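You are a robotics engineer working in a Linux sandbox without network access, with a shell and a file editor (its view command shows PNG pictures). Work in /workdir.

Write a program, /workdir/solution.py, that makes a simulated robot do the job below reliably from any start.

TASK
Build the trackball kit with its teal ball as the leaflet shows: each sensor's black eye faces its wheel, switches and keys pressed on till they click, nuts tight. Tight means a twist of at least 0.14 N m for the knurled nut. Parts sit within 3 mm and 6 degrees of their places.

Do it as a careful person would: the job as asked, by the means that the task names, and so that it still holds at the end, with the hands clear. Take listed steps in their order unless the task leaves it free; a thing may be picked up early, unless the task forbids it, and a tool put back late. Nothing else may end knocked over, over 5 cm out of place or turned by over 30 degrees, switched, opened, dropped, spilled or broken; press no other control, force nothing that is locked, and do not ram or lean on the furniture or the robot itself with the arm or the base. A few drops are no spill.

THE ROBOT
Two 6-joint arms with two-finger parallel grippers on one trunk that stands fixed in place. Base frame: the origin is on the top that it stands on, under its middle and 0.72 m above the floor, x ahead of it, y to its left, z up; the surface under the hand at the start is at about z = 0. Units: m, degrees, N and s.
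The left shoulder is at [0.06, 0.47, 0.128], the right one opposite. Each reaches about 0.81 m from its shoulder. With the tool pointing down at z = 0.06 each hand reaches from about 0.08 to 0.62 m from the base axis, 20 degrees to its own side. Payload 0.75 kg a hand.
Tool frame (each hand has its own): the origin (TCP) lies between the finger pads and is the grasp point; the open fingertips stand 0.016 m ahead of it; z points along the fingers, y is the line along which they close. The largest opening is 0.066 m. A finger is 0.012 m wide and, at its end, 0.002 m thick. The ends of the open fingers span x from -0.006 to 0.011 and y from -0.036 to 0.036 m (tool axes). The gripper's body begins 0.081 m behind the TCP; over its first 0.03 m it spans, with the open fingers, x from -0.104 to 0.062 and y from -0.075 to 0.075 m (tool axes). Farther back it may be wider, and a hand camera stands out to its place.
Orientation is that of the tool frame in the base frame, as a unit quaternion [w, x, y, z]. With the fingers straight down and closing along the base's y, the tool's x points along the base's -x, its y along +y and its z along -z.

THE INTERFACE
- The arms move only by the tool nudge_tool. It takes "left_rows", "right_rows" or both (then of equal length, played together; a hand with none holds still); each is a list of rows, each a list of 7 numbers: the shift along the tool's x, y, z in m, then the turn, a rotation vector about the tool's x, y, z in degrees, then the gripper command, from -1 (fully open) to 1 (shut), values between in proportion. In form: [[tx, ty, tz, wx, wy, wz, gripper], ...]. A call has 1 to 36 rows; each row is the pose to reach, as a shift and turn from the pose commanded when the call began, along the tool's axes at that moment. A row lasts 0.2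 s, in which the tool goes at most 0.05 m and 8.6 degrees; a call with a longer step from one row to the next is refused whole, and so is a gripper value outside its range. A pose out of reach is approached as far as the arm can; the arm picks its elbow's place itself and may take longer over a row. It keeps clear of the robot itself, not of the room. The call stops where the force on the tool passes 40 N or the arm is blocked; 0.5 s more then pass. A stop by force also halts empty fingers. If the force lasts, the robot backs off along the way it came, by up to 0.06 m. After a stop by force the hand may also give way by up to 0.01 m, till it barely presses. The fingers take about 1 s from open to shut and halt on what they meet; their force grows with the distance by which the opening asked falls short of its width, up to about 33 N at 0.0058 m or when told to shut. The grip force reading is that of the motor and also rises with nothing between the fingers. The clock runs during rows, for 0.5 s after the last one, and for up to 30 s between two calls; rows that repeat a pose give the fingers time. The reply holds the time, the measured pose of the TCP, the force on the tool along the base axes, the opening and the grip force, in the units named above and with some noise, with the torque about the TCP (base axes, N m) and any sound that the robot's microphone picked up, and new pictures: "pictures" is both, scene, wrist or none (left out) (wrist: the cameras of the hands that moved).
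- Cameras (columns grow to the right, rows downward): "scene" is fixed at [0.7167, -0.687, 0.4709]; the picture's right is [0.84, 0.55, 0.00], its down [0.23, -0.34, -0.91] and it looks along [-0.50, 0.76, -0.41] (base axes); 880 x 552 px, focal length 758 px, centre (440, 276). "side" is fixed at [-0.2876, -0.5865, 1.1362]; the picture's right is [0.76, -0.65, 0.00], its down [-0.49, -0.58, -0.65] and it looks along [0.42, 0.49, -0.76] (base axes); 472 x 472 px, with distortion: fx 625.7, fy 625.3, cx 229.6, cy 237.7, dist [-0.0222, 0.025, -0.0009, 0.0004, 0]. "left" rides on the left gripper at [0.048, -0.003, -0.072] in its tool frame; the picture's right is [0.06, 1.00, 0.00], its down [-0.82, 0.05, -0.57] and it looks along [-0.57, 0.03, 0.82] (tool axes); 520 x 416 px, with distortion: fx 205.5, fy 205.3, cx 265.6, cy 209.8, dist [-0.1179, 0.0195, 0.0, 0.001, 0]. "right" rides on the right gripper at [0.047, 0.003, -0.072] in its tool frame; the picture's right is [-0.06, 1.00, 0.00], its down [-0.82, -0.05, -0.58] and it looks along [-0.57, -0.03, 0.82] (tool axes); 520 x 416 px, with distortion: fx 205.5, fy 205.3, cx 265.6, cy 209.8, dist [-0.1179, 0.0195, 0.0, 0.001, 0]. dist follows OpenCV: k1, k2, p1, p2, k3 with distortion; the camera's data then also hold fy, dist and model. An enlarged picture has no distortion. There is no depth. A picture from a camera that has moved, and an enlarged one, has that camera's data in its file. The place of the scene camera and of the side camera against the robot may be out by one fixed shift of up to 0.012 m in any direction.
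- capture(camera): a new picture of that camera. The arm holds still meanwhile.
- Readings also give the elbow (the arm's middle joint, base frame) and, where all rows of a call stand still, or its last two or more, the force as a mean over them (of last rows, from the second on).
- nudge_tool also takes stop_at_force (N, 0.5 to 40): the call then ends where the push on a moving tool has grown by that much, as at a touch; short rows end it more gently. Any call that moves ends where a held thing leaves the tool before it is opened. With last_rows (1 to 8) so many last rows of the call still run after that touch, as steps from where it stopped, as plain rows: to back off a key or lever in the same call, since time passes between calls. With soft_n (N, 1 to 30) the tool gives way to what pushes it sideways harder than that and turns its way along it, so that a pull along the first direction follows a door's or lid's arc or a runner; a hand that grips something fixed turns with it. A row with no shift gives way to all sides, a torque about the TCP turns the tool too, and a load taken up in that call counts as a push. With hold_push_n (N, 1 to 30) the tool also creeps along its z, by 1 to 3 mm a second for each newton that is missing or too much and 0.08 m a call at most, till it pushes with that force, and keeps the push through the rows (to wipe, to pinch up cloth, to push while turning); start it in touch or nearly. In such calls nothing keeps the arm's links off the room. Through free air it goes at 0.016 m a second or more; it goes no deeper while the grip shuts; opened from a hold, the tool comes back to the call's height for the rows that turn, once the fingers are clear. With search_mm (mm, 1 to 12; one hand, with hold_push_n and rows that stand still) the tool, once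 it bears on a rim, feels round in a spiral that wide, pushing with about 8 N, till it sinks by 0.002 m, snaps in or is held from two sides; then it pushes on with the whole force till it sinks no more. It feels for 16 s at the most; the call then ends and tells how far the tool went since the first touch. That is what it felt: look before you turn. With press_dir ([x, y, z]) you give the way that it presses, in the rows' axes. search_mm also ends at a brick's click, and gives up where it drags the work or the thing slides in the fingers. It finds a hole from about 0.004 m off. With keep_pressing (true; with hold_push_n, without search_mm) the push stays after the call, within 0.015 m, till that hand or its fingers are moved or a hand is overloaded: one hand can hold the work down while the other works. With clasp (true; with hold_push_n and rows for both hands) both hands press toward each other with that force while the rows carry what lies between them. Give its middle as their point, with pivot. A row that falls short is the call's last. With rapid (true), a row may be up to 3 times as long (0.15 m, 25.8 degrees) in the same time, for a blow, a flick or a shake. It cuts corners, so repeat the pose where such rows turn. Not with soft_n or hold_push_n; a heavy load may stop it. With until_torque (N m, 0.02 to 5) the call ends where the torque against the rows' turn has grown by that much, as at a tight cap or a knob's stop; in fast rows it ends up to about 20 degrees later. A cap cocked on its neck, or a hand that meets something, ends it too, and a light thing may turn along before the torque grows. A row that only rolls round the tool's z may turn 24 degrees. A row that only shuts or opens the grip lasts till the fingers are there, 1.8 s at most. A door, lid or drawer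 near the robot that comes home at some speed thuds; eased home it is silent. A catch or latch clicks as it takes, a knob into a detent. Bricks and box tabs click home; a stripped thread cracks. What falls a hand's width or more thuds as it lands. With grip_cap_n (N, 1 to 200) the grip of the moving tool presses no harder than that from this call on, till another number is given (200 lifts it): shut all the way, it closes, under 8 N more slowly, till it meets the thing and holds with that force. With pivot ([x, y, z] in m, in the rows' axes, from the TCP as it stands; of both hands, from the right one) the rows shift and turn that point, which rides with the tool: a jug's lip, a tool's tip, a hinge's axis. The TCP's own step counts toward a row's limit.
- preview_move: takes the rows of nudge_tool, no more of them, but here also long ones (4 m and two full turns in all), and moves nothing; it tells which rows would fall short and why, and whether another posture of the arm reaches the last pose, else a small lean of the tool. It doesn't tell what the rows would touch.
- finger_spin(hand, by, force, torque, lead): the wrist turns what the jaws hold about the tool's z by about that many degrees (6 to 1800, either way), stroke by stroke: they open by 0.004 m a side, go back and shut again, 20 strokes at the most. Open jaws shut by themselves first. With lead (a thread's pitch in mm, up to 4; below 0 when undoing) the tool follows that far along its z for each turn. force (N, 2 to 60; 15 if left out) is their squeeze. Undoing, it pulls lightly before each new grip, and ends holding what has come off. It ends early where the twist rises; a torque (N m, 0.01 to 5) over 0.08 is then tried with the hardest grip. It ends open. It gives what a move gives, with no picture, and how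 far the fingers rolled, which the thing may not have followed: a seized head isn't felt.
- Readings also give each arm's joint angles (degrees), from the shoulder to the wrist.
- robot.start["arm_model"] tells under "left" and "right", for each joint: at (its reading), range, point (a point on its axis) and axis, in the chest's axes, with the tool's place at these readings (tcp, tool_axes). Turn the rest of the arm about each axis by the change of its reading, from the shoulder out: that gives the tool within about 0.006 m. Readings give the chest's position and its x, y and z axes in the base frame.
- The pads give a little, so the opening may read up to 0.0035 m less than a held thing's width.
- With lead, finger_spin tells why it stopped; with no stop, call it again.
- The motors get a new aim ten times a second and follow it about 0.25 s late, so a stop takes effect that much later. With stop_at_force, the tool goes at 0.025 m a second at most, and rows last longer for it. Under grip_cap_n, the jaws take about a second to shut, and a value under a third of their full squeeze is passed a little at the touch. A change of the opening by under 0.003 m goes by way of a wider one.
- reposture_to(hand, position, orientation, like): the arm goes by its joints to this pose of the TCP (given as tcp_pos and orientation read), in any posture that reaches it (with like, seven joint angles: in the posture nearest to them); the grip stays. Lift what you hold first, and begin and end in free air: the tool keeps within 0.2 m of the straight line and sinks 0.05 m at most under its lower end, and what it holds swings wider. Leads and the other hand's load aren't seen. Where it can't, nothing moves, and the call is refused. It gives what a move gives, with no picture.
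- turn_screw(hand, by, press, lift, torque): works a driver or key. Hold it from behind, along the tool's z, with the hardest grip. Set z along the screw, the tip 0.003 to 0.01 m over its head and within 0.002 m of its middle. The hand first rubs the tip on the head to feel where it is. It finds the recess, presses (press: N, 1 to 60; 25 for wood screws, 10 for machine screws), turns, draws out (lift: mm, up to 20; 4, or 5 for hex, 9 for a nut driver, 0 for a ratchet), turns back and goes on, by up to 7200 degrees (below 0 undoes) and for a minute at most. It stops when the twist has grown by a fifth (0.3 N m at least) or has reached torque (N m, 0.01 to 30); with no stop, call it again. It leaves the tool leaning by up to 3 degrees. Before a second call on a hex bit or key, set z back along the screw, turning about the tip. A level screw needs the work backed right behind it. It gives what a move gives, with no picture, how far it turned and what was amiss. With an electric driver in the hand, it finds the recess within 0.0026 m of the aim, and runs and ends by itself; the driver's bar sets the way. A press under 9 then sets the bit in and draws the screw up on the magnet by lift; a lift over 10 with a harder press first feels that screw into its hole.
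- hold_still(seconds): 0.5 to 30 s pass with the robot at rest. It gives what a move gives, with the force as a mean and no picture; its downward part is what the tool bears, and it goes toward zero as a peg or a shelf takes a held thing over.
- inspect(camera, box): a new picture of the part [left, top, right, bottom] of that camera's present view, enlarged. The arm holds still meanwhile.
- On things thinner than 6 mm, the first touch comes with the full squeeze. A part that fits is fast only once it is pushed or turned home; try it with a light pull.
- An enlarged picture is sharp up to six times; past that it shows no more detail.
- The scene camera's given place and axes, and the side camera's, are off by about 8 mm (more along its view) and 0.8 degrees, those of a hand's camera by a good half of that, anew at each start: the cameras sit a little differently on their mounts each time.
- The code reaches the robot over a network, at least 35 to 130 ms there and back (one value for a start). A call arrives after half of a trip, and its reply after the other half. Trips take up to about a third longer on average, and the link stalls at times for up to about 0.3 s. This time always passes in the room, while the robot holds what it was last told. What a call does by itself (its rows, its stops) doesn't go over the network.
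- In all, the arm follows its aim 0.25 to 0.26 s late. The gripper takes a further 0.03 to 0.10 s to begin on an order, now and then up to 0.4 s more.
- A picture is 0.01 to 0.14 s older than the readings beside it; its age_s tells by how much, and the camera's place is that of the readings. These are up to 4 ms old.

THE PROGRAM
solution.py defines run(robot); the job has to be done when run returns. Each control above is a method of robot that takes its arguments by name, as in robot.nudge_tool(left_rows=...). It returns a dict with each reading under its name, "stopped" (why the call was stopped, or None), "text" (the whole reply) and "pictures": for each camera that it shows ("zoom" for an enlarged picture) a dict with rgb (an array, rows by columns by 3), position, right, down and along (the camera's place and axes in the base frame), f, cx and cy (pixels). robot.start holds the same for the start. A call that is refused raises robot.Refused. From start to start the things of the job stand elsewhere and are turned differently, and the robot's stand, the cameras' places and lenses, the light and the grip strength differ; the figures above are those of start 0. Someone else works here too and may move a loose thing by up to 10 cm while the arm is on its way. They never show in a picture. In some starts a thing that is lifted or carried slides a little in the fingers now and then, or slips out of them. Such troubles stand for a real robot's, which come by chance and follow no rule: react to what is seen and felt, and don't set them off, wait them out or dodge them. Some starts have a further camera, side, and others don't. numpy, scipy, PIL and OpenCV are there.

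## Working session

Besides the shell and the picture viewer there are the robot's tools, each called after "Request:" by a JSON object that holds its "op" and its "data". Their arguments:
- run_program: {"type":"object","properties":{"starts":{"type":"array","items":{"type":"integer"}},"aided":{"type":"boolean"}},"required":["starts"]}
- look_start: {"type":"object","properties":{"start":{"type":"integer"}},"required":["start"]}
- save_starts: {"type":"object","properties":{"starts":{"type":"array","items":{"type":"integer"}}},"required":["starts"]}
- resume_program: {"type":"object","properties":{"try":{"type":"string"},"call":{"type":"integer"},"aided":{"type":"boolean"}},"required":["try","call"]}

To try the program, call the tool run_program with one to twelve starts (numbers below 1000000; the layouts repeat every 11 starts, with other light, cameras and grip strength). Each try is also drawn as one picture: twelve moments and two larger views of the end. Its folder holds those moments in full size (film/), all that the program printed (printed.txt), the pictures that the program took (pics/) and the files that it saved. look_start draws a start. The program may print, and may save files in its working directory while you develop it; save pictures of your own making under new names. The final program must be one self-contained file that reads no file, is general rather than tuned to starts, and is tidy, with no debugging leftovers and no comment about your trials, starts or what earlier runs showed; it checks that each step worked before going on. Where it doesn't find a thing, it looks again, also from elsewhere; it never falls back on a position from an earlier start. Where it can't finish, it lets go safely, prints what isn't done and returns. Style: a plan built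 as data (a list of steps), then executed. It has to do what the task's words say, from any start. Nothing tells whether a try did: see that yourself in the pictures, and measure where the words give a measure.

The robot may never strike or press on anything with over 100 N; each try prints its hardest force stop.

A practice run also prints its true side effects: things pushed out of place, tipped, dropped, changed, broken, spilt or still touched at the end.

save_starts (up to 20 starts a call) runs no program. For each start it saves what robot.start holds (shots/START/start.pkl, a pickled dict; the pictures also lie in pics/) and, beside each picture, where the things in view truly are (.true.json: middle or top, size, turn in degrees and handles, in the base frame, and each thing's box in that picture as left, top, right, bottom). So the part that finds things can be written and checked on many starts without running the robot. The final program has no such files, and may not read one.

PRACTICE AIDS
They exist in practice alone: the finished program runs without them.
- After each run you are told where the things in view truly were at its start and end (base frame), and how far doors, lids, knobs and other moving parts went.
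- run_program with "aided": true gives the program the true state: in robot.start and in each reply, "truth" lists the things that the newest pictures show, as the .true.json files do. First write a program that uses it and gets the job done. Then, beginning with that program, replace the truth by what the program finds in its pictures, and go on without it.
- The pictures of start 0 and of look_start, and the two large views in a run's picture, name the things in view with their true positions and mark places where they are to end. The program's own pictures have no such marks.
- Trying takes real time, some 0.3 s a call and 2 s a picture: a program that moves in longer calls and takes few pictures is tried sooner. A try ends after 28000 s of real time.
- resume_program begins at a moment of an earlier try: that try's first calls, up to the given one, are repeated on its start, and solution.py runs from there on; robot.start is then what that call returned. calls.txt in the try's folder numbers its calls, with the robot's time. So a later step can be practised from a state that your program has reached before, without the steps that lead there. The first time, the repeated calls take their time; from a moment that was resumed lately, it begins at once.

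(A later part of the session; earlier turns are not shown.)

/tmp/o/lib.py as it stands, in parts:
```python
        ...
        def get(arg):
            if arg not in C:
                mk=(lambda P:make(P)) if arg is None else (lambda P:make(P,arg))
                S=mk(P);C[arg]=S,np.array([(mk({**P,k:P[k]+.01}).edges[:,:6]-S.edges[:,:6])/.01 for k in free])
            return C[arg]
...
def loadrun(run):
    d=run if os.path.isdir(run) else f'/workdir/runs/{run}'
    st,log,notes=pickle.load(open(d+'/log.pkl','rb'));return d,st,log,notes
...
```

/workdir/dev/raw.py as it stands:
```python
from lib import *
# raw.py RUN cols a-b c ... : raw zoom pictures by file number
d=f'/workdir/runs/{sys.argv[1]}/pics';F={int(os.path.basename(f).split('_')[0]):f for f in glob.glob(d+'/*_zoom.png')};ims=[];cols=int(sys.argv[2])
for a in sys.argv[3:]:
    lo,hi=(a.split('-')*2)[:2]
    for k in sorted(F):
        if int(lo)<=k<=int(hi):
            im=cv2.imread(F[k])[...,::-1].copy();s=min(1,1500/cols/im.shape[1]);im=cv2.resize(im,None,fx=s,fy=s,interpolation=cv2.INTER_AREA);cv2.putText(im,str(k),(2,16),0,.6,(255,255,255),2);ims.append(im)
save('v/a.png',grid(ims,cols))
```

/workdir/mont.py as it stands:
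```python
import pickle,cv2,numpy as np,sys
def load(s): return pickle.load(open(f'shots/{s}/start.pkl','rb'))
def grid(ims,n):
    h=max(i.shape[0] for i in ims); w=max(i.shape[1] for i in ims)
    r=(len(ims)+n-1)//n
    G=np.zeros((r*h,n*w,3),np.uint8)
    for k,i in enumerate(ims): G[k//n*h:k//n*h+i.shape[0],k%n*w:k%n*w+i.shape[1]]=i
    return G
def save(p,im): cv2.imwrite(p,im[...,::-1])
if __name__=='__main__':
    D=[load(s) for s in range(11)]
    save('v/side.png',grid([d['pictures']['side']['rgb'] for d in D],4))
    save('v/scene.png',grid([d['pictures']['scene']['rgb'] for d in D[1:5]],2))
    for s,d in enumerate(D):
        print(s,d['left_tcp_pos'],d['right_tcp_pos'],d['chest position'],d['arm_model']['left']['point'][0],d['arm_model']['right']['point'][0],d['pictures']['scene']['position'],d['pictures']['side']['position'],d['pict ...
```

View /workdir/dev/v/b.png

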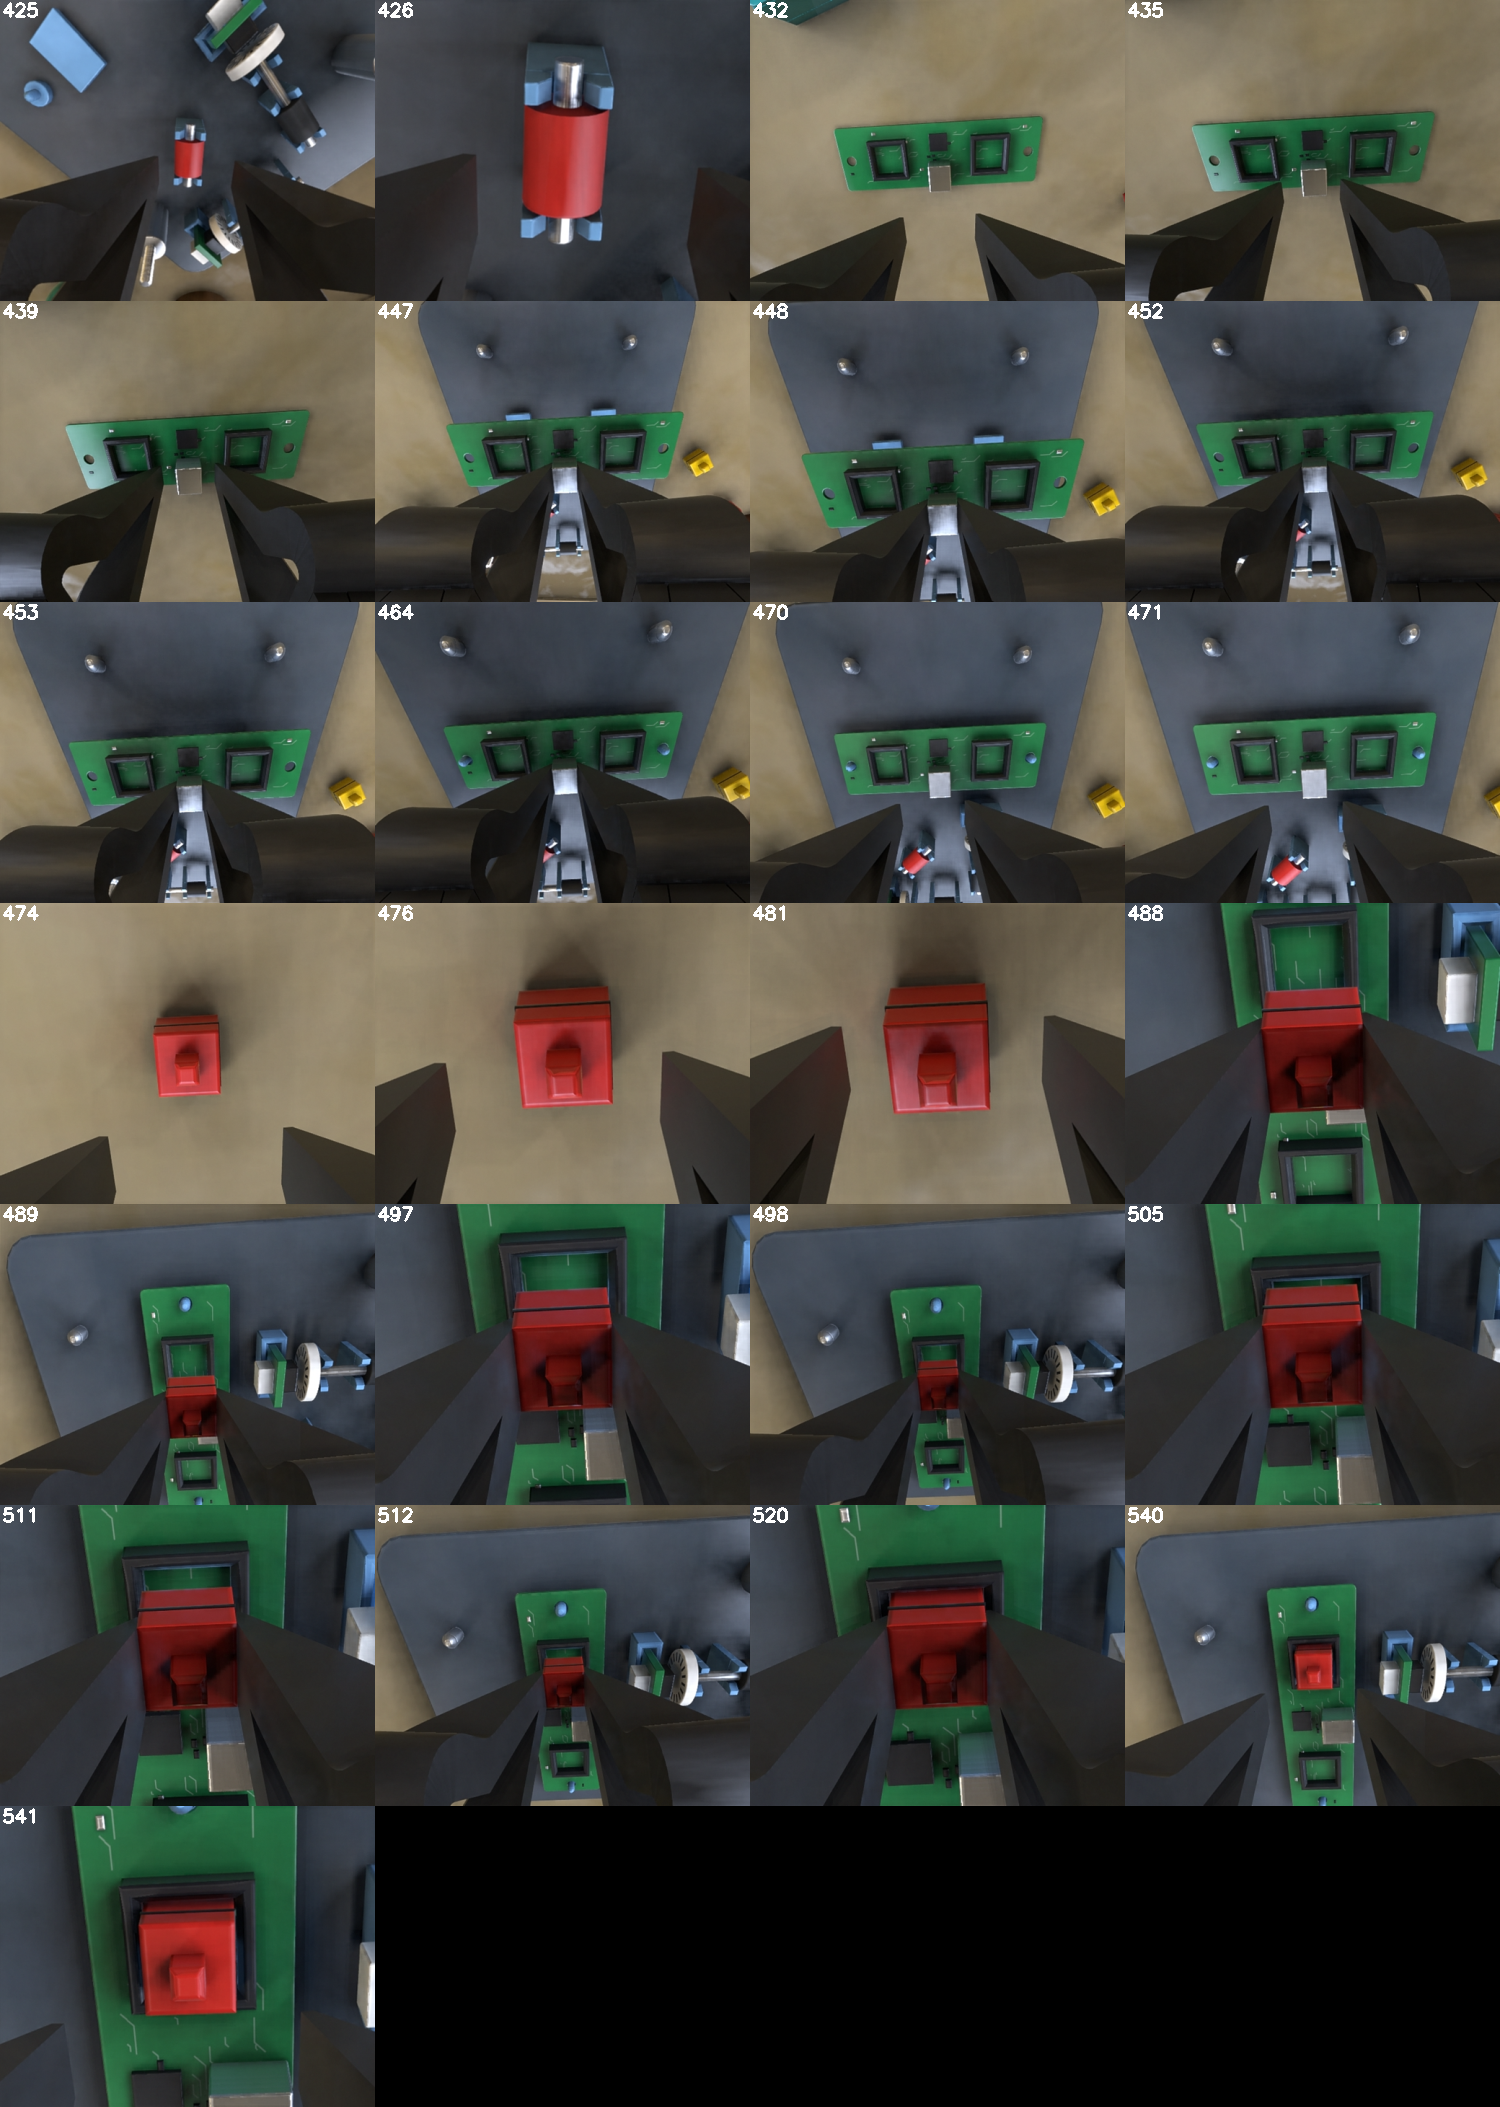

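View /workdir/dev/v/a.png

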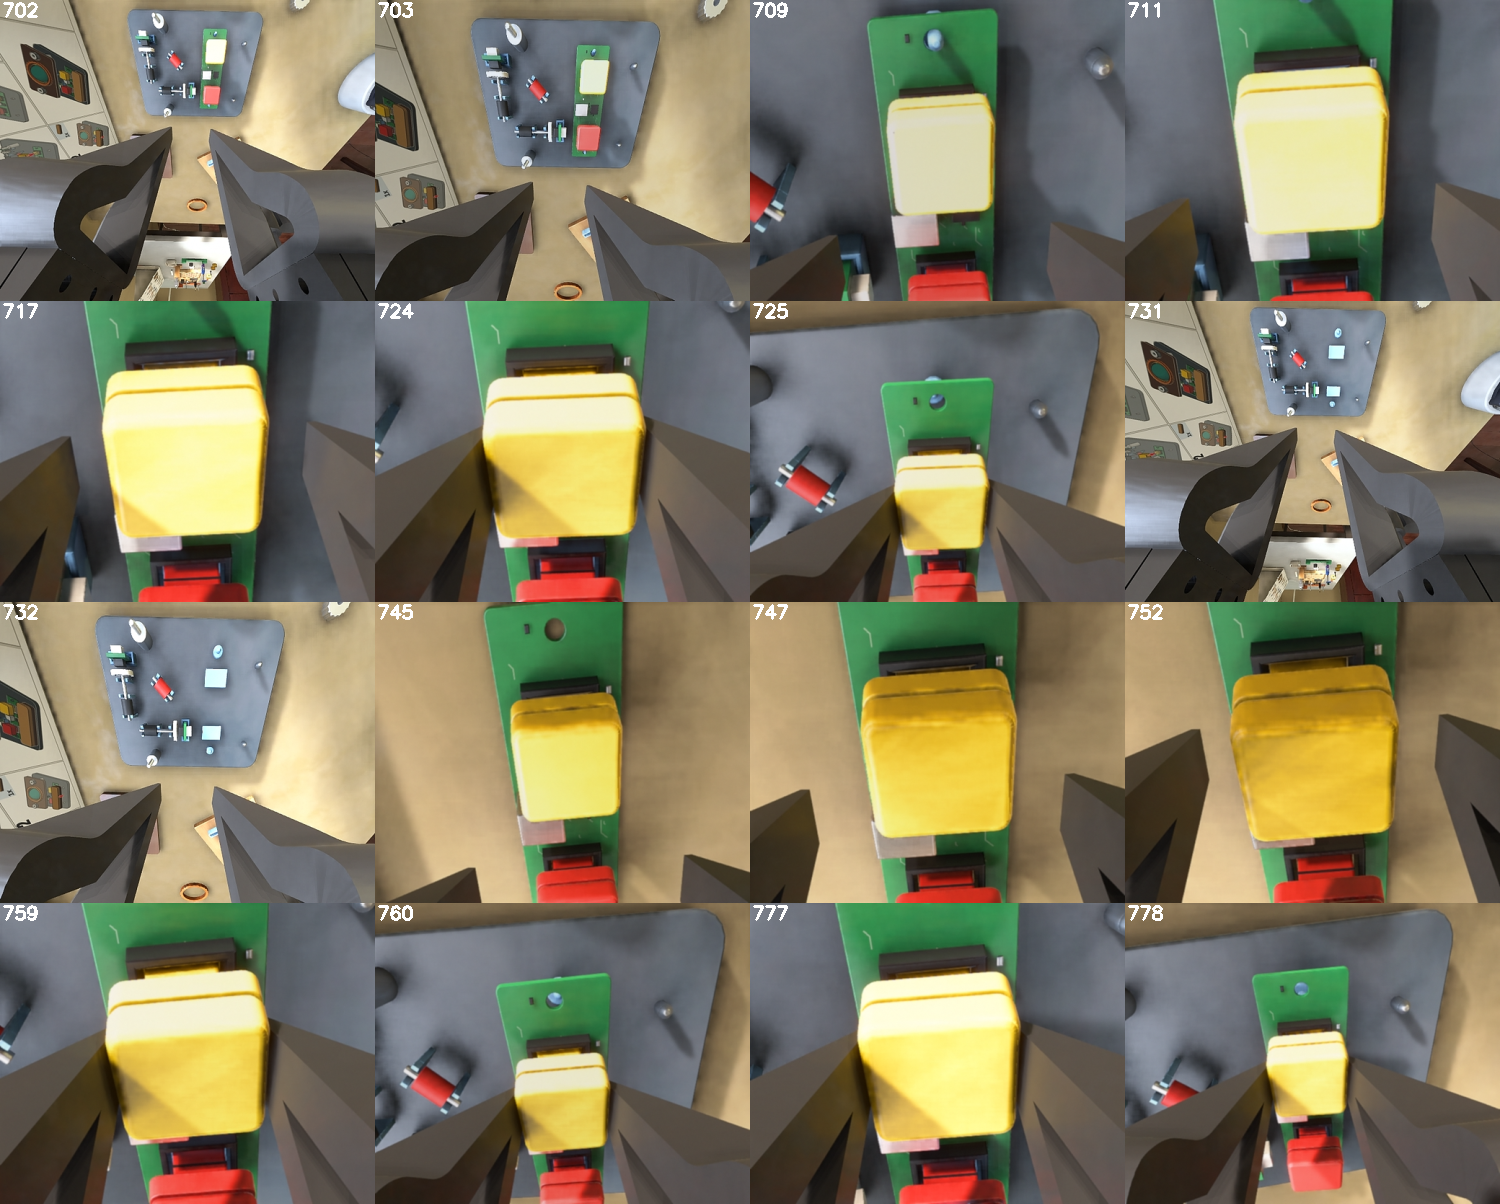

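```bash
cd /workdir/dev; python3 raw.py 040_start308 4 541-675; cp v/a.png v/b.png; python3 raw.py 040_start315 3 660-701; sed -n 455,600p ../runs/040_start308/calls.txt | awk '{printf "%s:%s%s ",$1,$2,($4=="inspect"?"I":"")}'
```

```text
455:561.9I 456:562.1I 457:563.1 458:563.9 459:564.9 460:565.6 461:566.4 462:567.1 463:567.2I 464:568.1 465:569.4 466:570.8 467:571.5 468:572.3 469:572.3I 470:572.5I 471:573.5 472:574.3 473:575.0 474:575.8 475:576.5 476:577.3 477:578.0 478:578.0I 479:579.0 480:579.7 481:580.5 482:581.2 483:582.5 484:584.5 485:585.7 486:586.4 487:587.3 488:588.1 489:588.9 490:589.6 491:590.3 492:591.1 493:591.9 494:593.4 495:594.5 496:595.9 497:596.0I 498:596.3I 499:597.4 500:600.1 501:605.5 502:609.8 503:609.9I 504:610.4I 505:612.5 506:617.0 507:621.5 508:621.6I 509:623.6 510:623.7I 511:624.6 512:625.4 513:626.1 514:626.9 515:626.9I 516:627.9 517:628.6 518:629.6 519:631.5 520:633.8 521:633.9I 522:634.0I 523:635.7 524:636.4 525:637.2 526:637.9 527:638.1I 528:638.3I 529:639.4 530:641.8 531:646.6 532:651.1 533:651.2I 534:651.9I 535:657.5 536:662.0 537:663.4 538:664.1 539:664.9 540:665.6 541:666.4 542:667.1 543:668.1 544:670.1 545:671.0 546:673.5 547:673.5I 548:675.5 549:675.6I 550:676.7 551:677.5 552:678.2 553:679.0 554:679.7 555:679.8I 556:680.7 557:681.4 558:682.2 559:682.9 560:684.1 561:686.0 562:689.3 563:689.4I 564:689.5I 565:691.4 566:692.1 567:692.9 568:693.7 569:693.7I 570:693.9I 571:694.9 572:695.7 573:696.4 574:697.2 575:697.9 576:698.7 577:699.4 578:699.5I 579:700.4 580:701.1 581:701.9 582:702.6 583:703.6 584:705.5 585:706.7 586:707.5 587:708.2 588:709.0 589:709.7 590:710.5 591:711.2 592:712.8 593:713.9 594:715.3 595:715.3I 596:715.7I 597:716.9 598:719.2 599:724.1 600:728.6 
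```

View /workdir/dev/v/b.png

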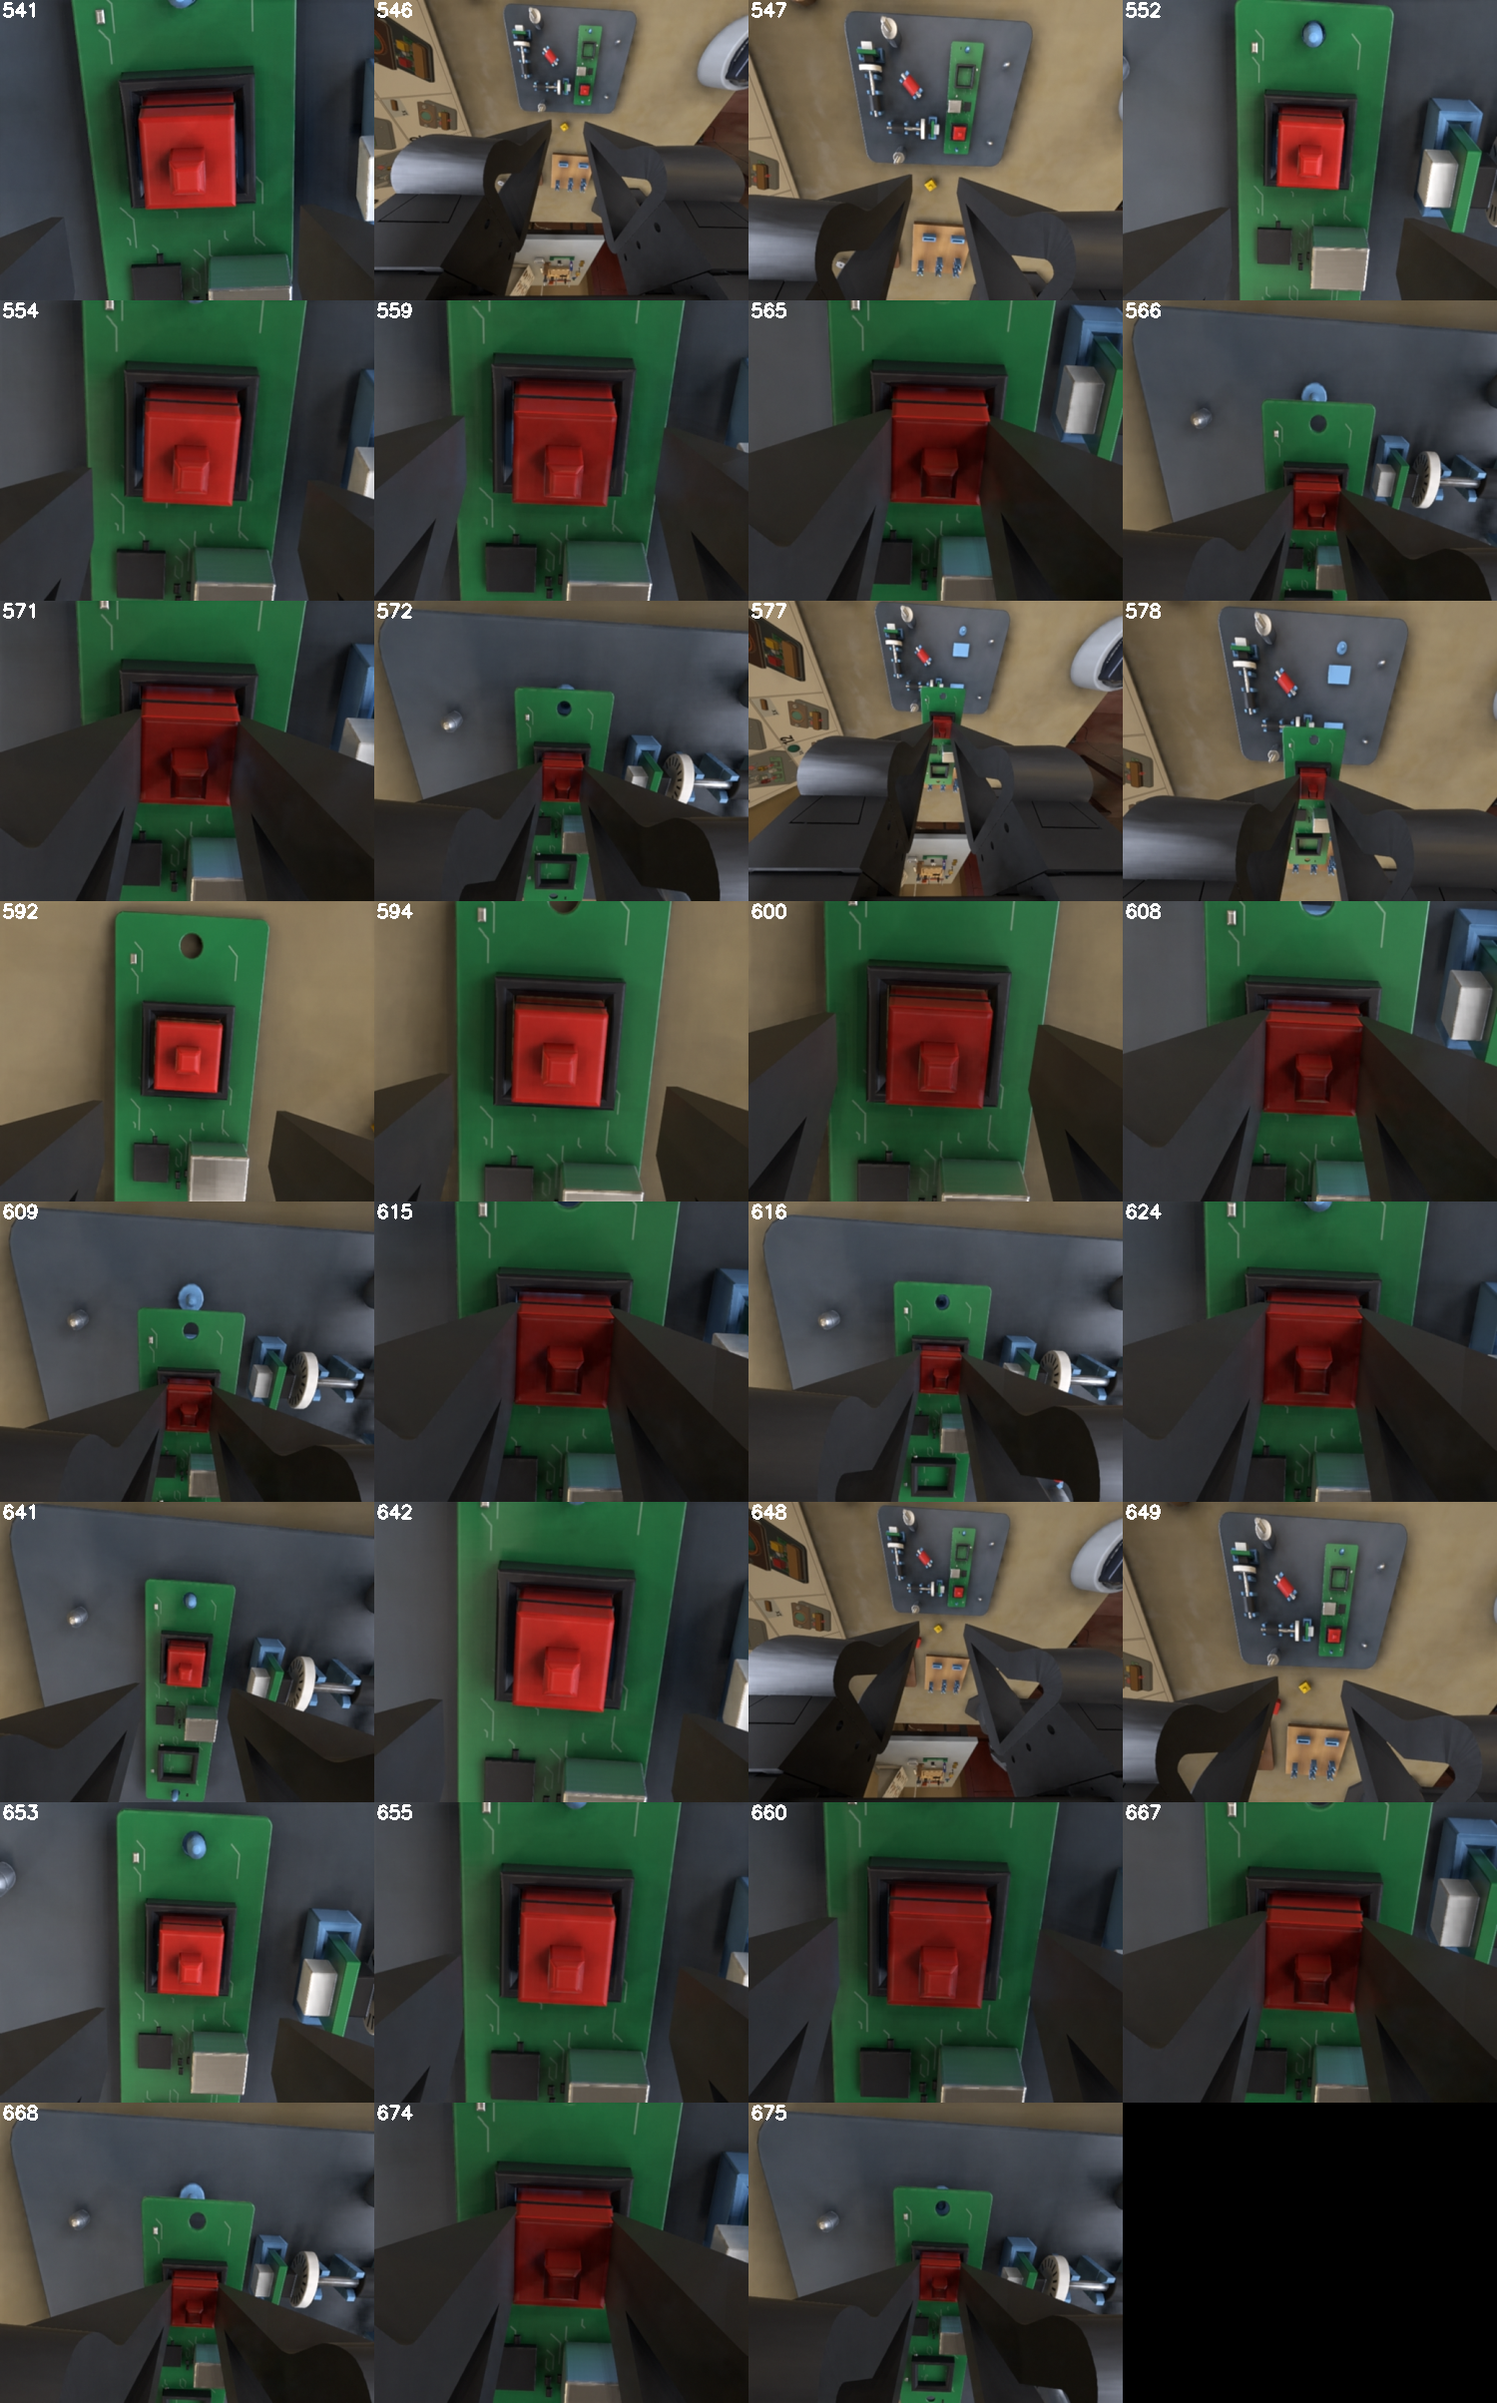

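View /workdir/dev/v/a.png

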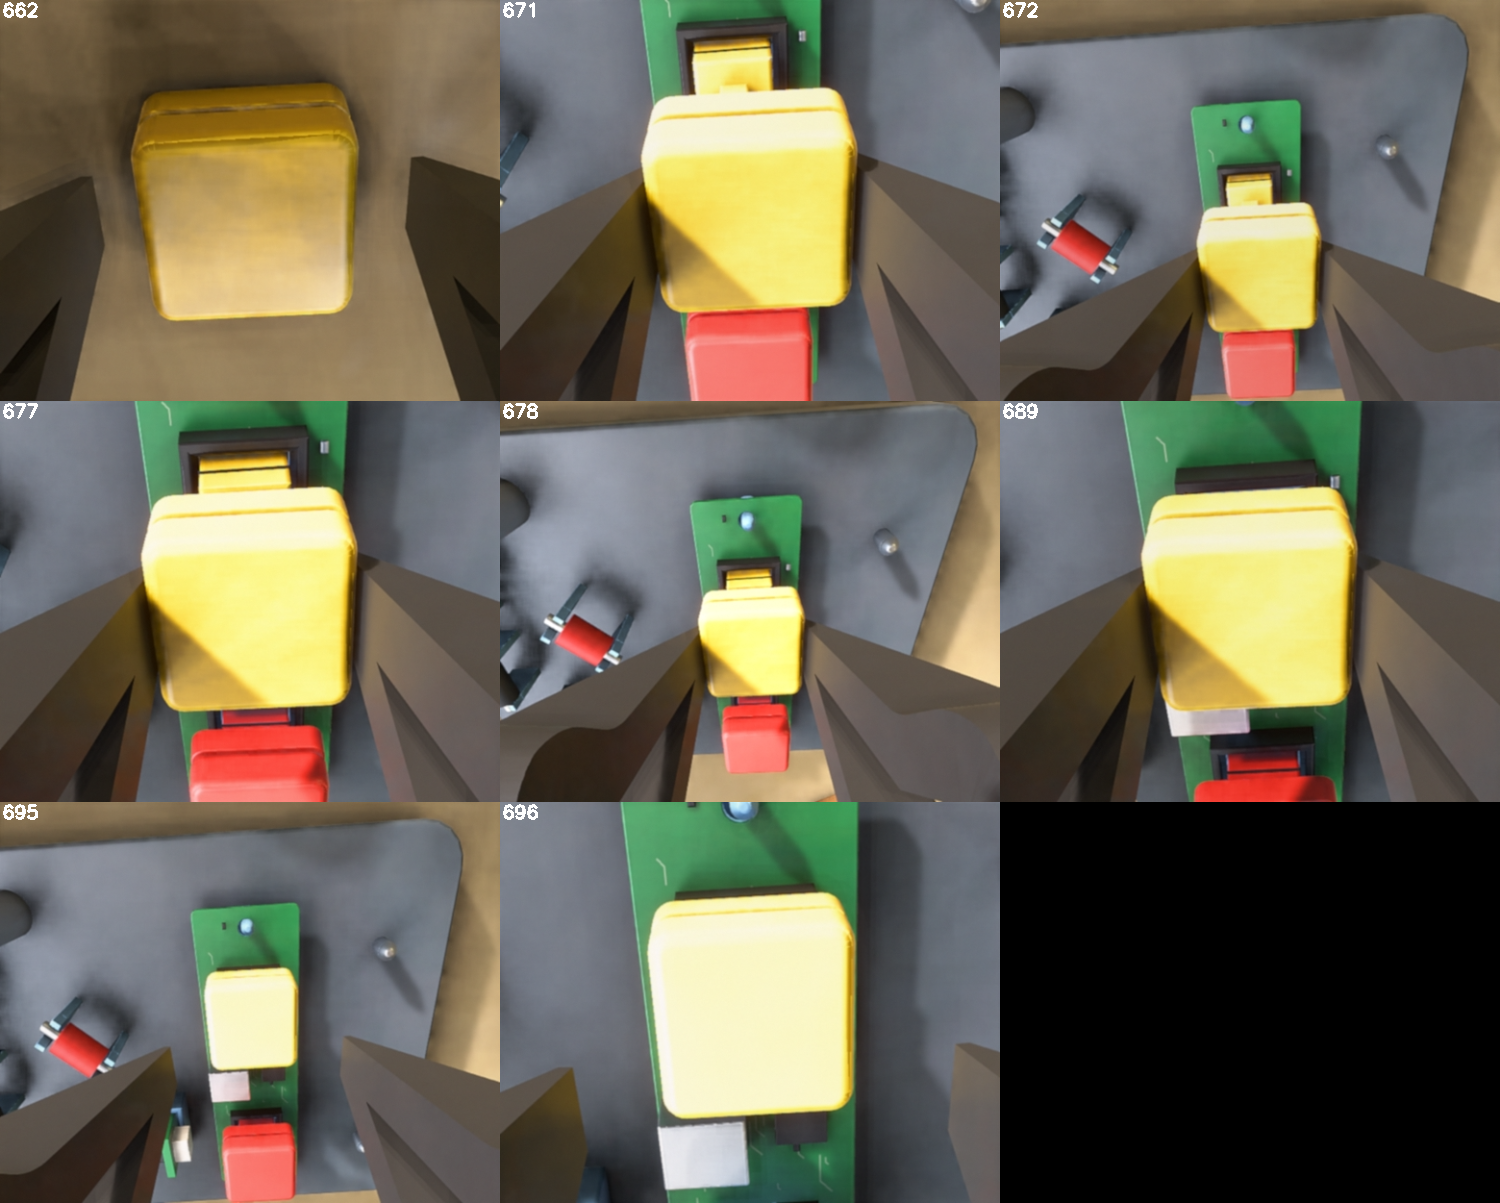

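```bash
cd /workdir/dev; grep -c "clicked home" ../runs/*/printed.txt | grep -v ':0'; grep -E "(switch|key) does not sit" ../runs/0[2-4]*/printed.txt | cut -c1-120; python3 - <<'E'
from lib import *
import collections
C=collections.Counter();ex={}
for f in sorted(glob.glob('../runs/03[0-9]_start*/log.pkl')):
    try: st,log,notes=pickle.load(open(f,'rb'))
    except Exception as e: continue
    for i,l in enumerate(log):
        r=l[2]
        if isinstance(r,dict):
            h=r.get('heard')
            t=r.get('text','')
            if h or 'heard' in t:
                C[(l[0],str(h))]+=1;ex[(l[0],str(h))]=(f[8:20],i+1,[x for x in t.split('\n') if 'heard' in x])
for k,v in C.most_common(): print(v,k,ex[k])
E
```

```text
../runs/030_start275/printed.txt:2
../runs/036_start302/printed.txt:4
../runs/040_start308/printed.txt:2
../runs/040_start315/printed.txt:setback: the yellow key does not sit in its place
128 ('nudge_tool', 'snap') ('039_start307', 374, ['heard: snap'])
6 ('nudge_tool', 'thud') ('039_start303', 827, ['heard: thud'])
```

```bash
cd /workdir/dev; cat ../runs/030_start275/printed.txt | head -20; ls ../runs/030_start275 ../runs/031* ../runs/032* -d; ls ../runs/030_start275; python3 - <<'E'
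from lib import *
import collections
d,st,log,notes=loadrun('039_start307')
r=next(l[2] for l in log[300:] if l[0]=='inspect');print(r.keys(),r['text'][:400])
print(log[373][2]['text'][:200], log[373][2]['heard'])
C=collections.Counter();ex={}
for f in sorted(glob.glob('../runs/0[0-2][0-9]_start*/log.pkl')):
    try: st,log,notes=pickle.load(open(f,'rb'))
    except Exception as e: continue
    for i,l in enumerate(log):
        r=l[2]
        if isinstance(r,dict):
            h=r.get('heard')
            if h:
                C[(l[0],str(h))]+=1;ex.setdefault((l[0],str(h)),[]).append((f[8:20],i+1))
for k,v in C.most_common(): print(v,k,ex[k][-6:])
E
```

```text
setback: the base is not where it was seen
setback: the base is not where it was seen
setback: the base is not where it was seen
setback: the yellow key has not clicked home
setback: the yellow key has not clicked home
not done: yellow key, top plate, first nut, second nut, ring, ball, wrist rest
../runs/030_start275
../runs/031_start277
../runs/032_start0
calls.txt
clutter.png
film
film.png
log.pkl
pics
printed.txt
solution.py
dict_keys(['stopped', 'text', '3.76 times; it has an f, cx and cy of its own', 'truth', 'pictures']) 3.76 times; it has an f, cx and cy of its own
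time: 507.1
left_tcp_pos: [0.304, 0.4617, 0.2015]
left_orientation: [0.013, 0.711, -0.703, 0.029]
left_force: [1.3, -0.1, -0.1]
left_ft_torque: [0.04, -0.05, 0.03]
left_gripper_width: 0.0275
left_grip snap
140 ('nudge_tool', 'snap') [('028_start262', 666), ('028_start262', 740), ('028_start263', 538), ('028_start263', 579), ('028_start263', 626), ('028_start263', 673)]
2 ('nudge_tool', 'thud') [('018_start101', 799), ('024_start247', 669)]
1 ('nudge_tool', 'pop') [('018_start105', 466)]
```

```bash
cd /workdir/dev; python3 lg.py 030_start275 "yellow key" | cut -c1-1500; python3 - <<'E'
from lib import *
import collections
d,st,log,notes=loadrun('030_start275')
print([(i+1,l[2].get('heard')) for i,l in enumerate(log) if l[2].get('heard')])
# where do snaps come: relative to notes
C=collections.Counter()
for f in sorted(glob.glob('../runs/0[23][0-9]_start*/log.pkl')):
    st,log,notes=pickle.load(open(f,'rb'))
    for i,l in enumerate(log):
        if l[2].get('heard')=='snap':
            n=[x for x in notes if x[0]==i+1 and x[1] in('sink','press')]
            C[(f[8:11],(n[0][1],n[0][2]) if n else None,log[i-1][0])]+=1
for k in sorted(C,key=str): print(k,C[k])
E
```

```text
== yellow key right c3 w26 g7.0 7.0  @559; meas 0.83 z-0.8 [1.0 0.1 -0.9 1.9 -0.6 -0.5] @565; meas 0.72 z-1.1 [-0.0 0.2 -0.4 0.4 -0.8 -0.4] @567; meas 0.73 z-1.0 [0.1 0.1 0.1 0.4 0.2 0.4] @573; grasp [-0.1 -0.3 -0.4 -1.1 0.2 -0.3]; shut 25.0; load 0.75 [-1.5 -0.1 -0.7 0.1 2.3 0.2] @579; kit 0.72 [0.1 -0.7 -0.3 0.1 -0.2 -0.2]; load 0.75 [-1.5 -0.1 -0.7 -0.2 2.2 0.0] @584; kit 0.69 [0.2 -0.1 -0.1 0.2 0.0 0.1]; sink p2(0.3 1.4 13.5); p0(0.2 -0.0 9.9); p0(0.8 1.6 8.4); p0(-0.3 1.2 7.0); p2(0.7 1.5 6.5); p4(0.9 1.7 6.1); p6(0.5 1.3 6.1); load 0.76 [-1.5 -0.0 -0.7 -0.4 2.4 0.0] @593; INFO left 6.1 ; load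 0.75 [-1.6 -0.0 -0.6 -0.3 2.2 0.1] @599; kit 0.40 [-0.0 0.2 0.1 -0.2 -0.1 -0.4]; SETBACK the base is not where it was seen @600; INFO follow 0.2 -0.4 -0.7 -0.1 -0.0 0.0 -0.0; INFO follow 0.2 -0.5 -0.8 -0.2 -0.0 0.0 -0.0; sink p2(-0.2 2.4 15.8); p4(-0.1 2.0 15.7); 
== yellow key right c3 w26 g7.0 7.0  @616; meas 0.81 z17.4 [-0.3 -0.3 1.1 -1.0 0.5 -0.3] @619; meas 0.74 z17.3 [-0.0 -0.1 -0.1 -0.7 0.6 -0.0] @621; meas 0.65 z16.5 [0.4 0.5 -0.8 -0.2 -0.1 0.2] @625; grasp [0.3 0.2 0.3 0.9 -0.6 0.0]; shut 25.1; load 0.75 [0.2 0.0 -0.1 -0.8 3.3 -0.1] @632; kit 0.43 [0.3 -0.6 -0.3 -0.1 -0.4 -0.4]; load 0.76 [0.1 0.0 -0.1 -0.6 3.1 -0.1] @637; kit 0.42 [0.2 1.4 -0.3 -0.2 0.3 -0.9]; SETBACK the base is not where it was seen @638; INFO follow 0.2 -0.1 -0.9 -0.4 -0.0 0.0 -0.0; INFO follow 0.2 -0.2 -0.9 -0.4 -0.0 -0.0 -0.0; sink p2(0.5 2.8 16.2); p4(0.5 2.7 16.2); 
== yellow key right c3 w26 g7.0 7.0  @654; meas 0.82 z17.3 [0.1 -0.1 1.0 -0.2 0.1 -0.3] @657; meas 0.73 z17.4 [-0.3 -0.5 0.1 -0.7 0.5 -0.1] @659; meas 0.66 z16.3 [0.6 0.8 -1.1 -0.1 -0.1 0.2] @664; grasp [0.3 -0.5 0.6 0.4 -0.4 -0.1]; shut 25.1; load 0.76 [-0.5 0.0 -0.5 -0.6 2.6 -0.1] @670; kit 0.41 [-0.6 -2.1 -0.2 -0.3 -0.4 -0.5]; SETBACK the base is not where it was seen @671; INFO follow 0.2 -0.2 -0.6 -0.4 -0.0 0.0 -0.0; INFO follow 0.2 -0.3 -0.7 -0.4 -0.0 0.0 -0.0; sink p2(1.5 2.7 16.4); p4(1.4 2.6 16.4); 
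== yellow key right c3 w26 g7.0 7.0  @687; meas 0.82 z17.3 [-0.3 -0.1 0.9 -0.1 0.0 -0.2] @690; meas 0.72 z17.1 [0.1 -0.4 -0.2 -0.5 0.2 -0.1] @692; meas 0.65 z16.5 [0.5 0.5 -0.6 -0.2 -0.1 0.0] @696; grasp [0.7 -0.6 -0.6 0.7 -0.4 -0.3]; shut 25.1; load 0.75 [-0.4 0.0 -0.4 -0.5 3.1 -0.3] @704; kit 0.44 [-0.0 0.2 -0.4 0.1 -0.3 -0.5]; load 0.75 [-0.5 -0.0 -0.3 -0.3 2.8 -0.3] @709; kit 0.42 [0.3 -0.8 0.6 -0.2 -0.1 -0.1]; sink p0(-0.7 0.1 8.0); p0(0.4 -0.2 6.4); p0(0.4 0.1 4.7); p0(0.5 -0.1 3.3); p0(-0.0 0.3 0.9); p2(0.2 0.1 0.1); p4(0.2 0.1 0.0); p6(0.2 0.1 0.1); load 0.75 [-0.5 -0.0 -0.2 -0.3 2.9 -0.3] @719; INFO left 0.0 ; press 7 0.5 -0.2 0.1  F2.9 2.8 13.3; press 10 0.7 -0.1 0.3  F0.5 -1.2 15.7; press 14 1.0 -0.2 0.4  F3.2 5.7 19.3; press 7 -0.4 0.4 0.3  F-0.7 -1.4 14.2; press 10 -0.3 0.4 0.3  F0.5 0.8 16.8; press 14 -0.4 0.3 0.3  F-0.2 -0.6 18.7; kit 0.69 [-0.2 -0.1 -0.3 0.0 0.3 0.2]; meas 0.70 z36.4 [0.0 0.4 -0.9 -1.2 -0.6 0.1] @738; SEATED [-0.4 0.0 -0.9 0.6 -1.2 0.1]; SETBACK the yellow key has not clicked home @738; INFO follow 0.4 -0.8 0.6 -0.2 -0.0 0.0 -0.0; INFO follow 0.4 -0.0 -0.1 -0.1 -0.0 -0.0 -0.0; 
== yellow key left c3 w26 g7.0 7.0  @745; meas 0.79 z39.0 [-0.2 0.5 2.6 -0.1 0.8 0.1] @749; meas 0.68 z38.8 [0.2 0.4 -0.2 3.1 0.0 0.3] @751; meas 0.74 z38.3 [-0.0 0.2 -0.5 -0.3 0.1 -0.1] @757; grasp [-0.0 -0.2 -0.4 -2.4 0.5 0.1]; shut 25.2; load 0.83 [0.2 0.1 -1.6 -0.6 2.9 0.2] @767; kit 0.46 [0.2 0.3 -0.6 0.2 -0.2 -0.1]; load 0.76 [0.4 0.2 -1.7 -0.8 4.5 0.1] @773; kit 0.53 [0.4 -0.3 0.1 0.1 0.1 0.3]; sink p2(-0.6 0.5 11.1); p0(-1.0 1.5 7.2); p0(-0.5 1.6 5.5); p0(-0.3 1.3 3.4); p2(-0.1 1.3 2.8); p2(0.2 1.1 1.6); p4(0.2 1.0 1.6); p6(0.2 0.9 1.6); load 0.79 [-0.1 0.1 -1.3 -0.5 5.2 -0.1] @783; INFO left 1.2 ; press 7 0.3 0.3 1.1  F1.1 0.0 10.3; press 10 0.5 0.4 1.3  F2.8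 -5.0 15.4; press 14 0.4 0.7 1.0  F2.2 -2.5 16.2; press 7 -1.1 0.1 0.2  F2.0 -4.8 14.3; press 10 -1.1 0.2 0.2  F-0.3 0.2 16.4; press 14 -1.0 0.3 0.2  F1.0 -2.2 20.4; kit 0.66 [-0.2 0.7 -0.3 -0.3 -0.1 -0.3]; meas 0.73 z39.2 [1.0 0.0 2.6 2.6 0.0 0.4] @803; SEATED [0.0 1.1 2.6 0.0 2.6 0.3]; SETBACK the yellow key has not clicked home @803; INFO follow 0.4 -0.6 -0.4 -0.3 -0.0 0.0 0.0; INFO follow 0.4 0.0 0.1 -0.2 -0.0 0.0 -0.0; CPU 90.0 224.0; 
[(464, 'snap'), (508, 'snap'), (548, 'snap'), (594, 'snap')]
('022', ('sink', 0.0), 'nudge_tool') 21
('022', ('sink', 2.0), 'nudge_tool') 16
('022', ('sink', 4.0), 'nudge_tool') 2
('022', None, 'nudge_tool') 1
('024', ('press', 7), 'nudge_tool') 1
('024', ('sink', 0.0), 'nudge_tool') 21
('024', ('sink', 2.0), 'nudge_tool') 17
('024', ('sink', 4.0), 'nudge_tool') 1
('028', ('sink', 0.0), 'nudge_tool') 20
('028', ('sink', 2.0), 'nudge_tool') 19
('028', ('sink', 4.0), 'nudge_tool') 4
('028', None, 'nudge_tool') 1
('030', ('press', 14), 'nudge_tool') 1
('030', ('sink', 0.0), 'nudge_tool') 27
('030', ('sink', 2.0), 'nudge_tool') 10
('030', ('sink', 4), 'nudge_tool') 1
('030', None, 'inspect') 1
('034', ('sink', 0.0), 'nudge_tool') 22
('034', ('sink', 2.0), 'nudge_tool') 19
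('034', ('sink', 4.0), 'nudge_tool') 3
('039', ('sink', 0.0), 'nudge_tool') 27
('039', ('sink', 2.0), 'nudge_tool') 16
('039', ('sink', 4), 'nudge_tool') 1
```

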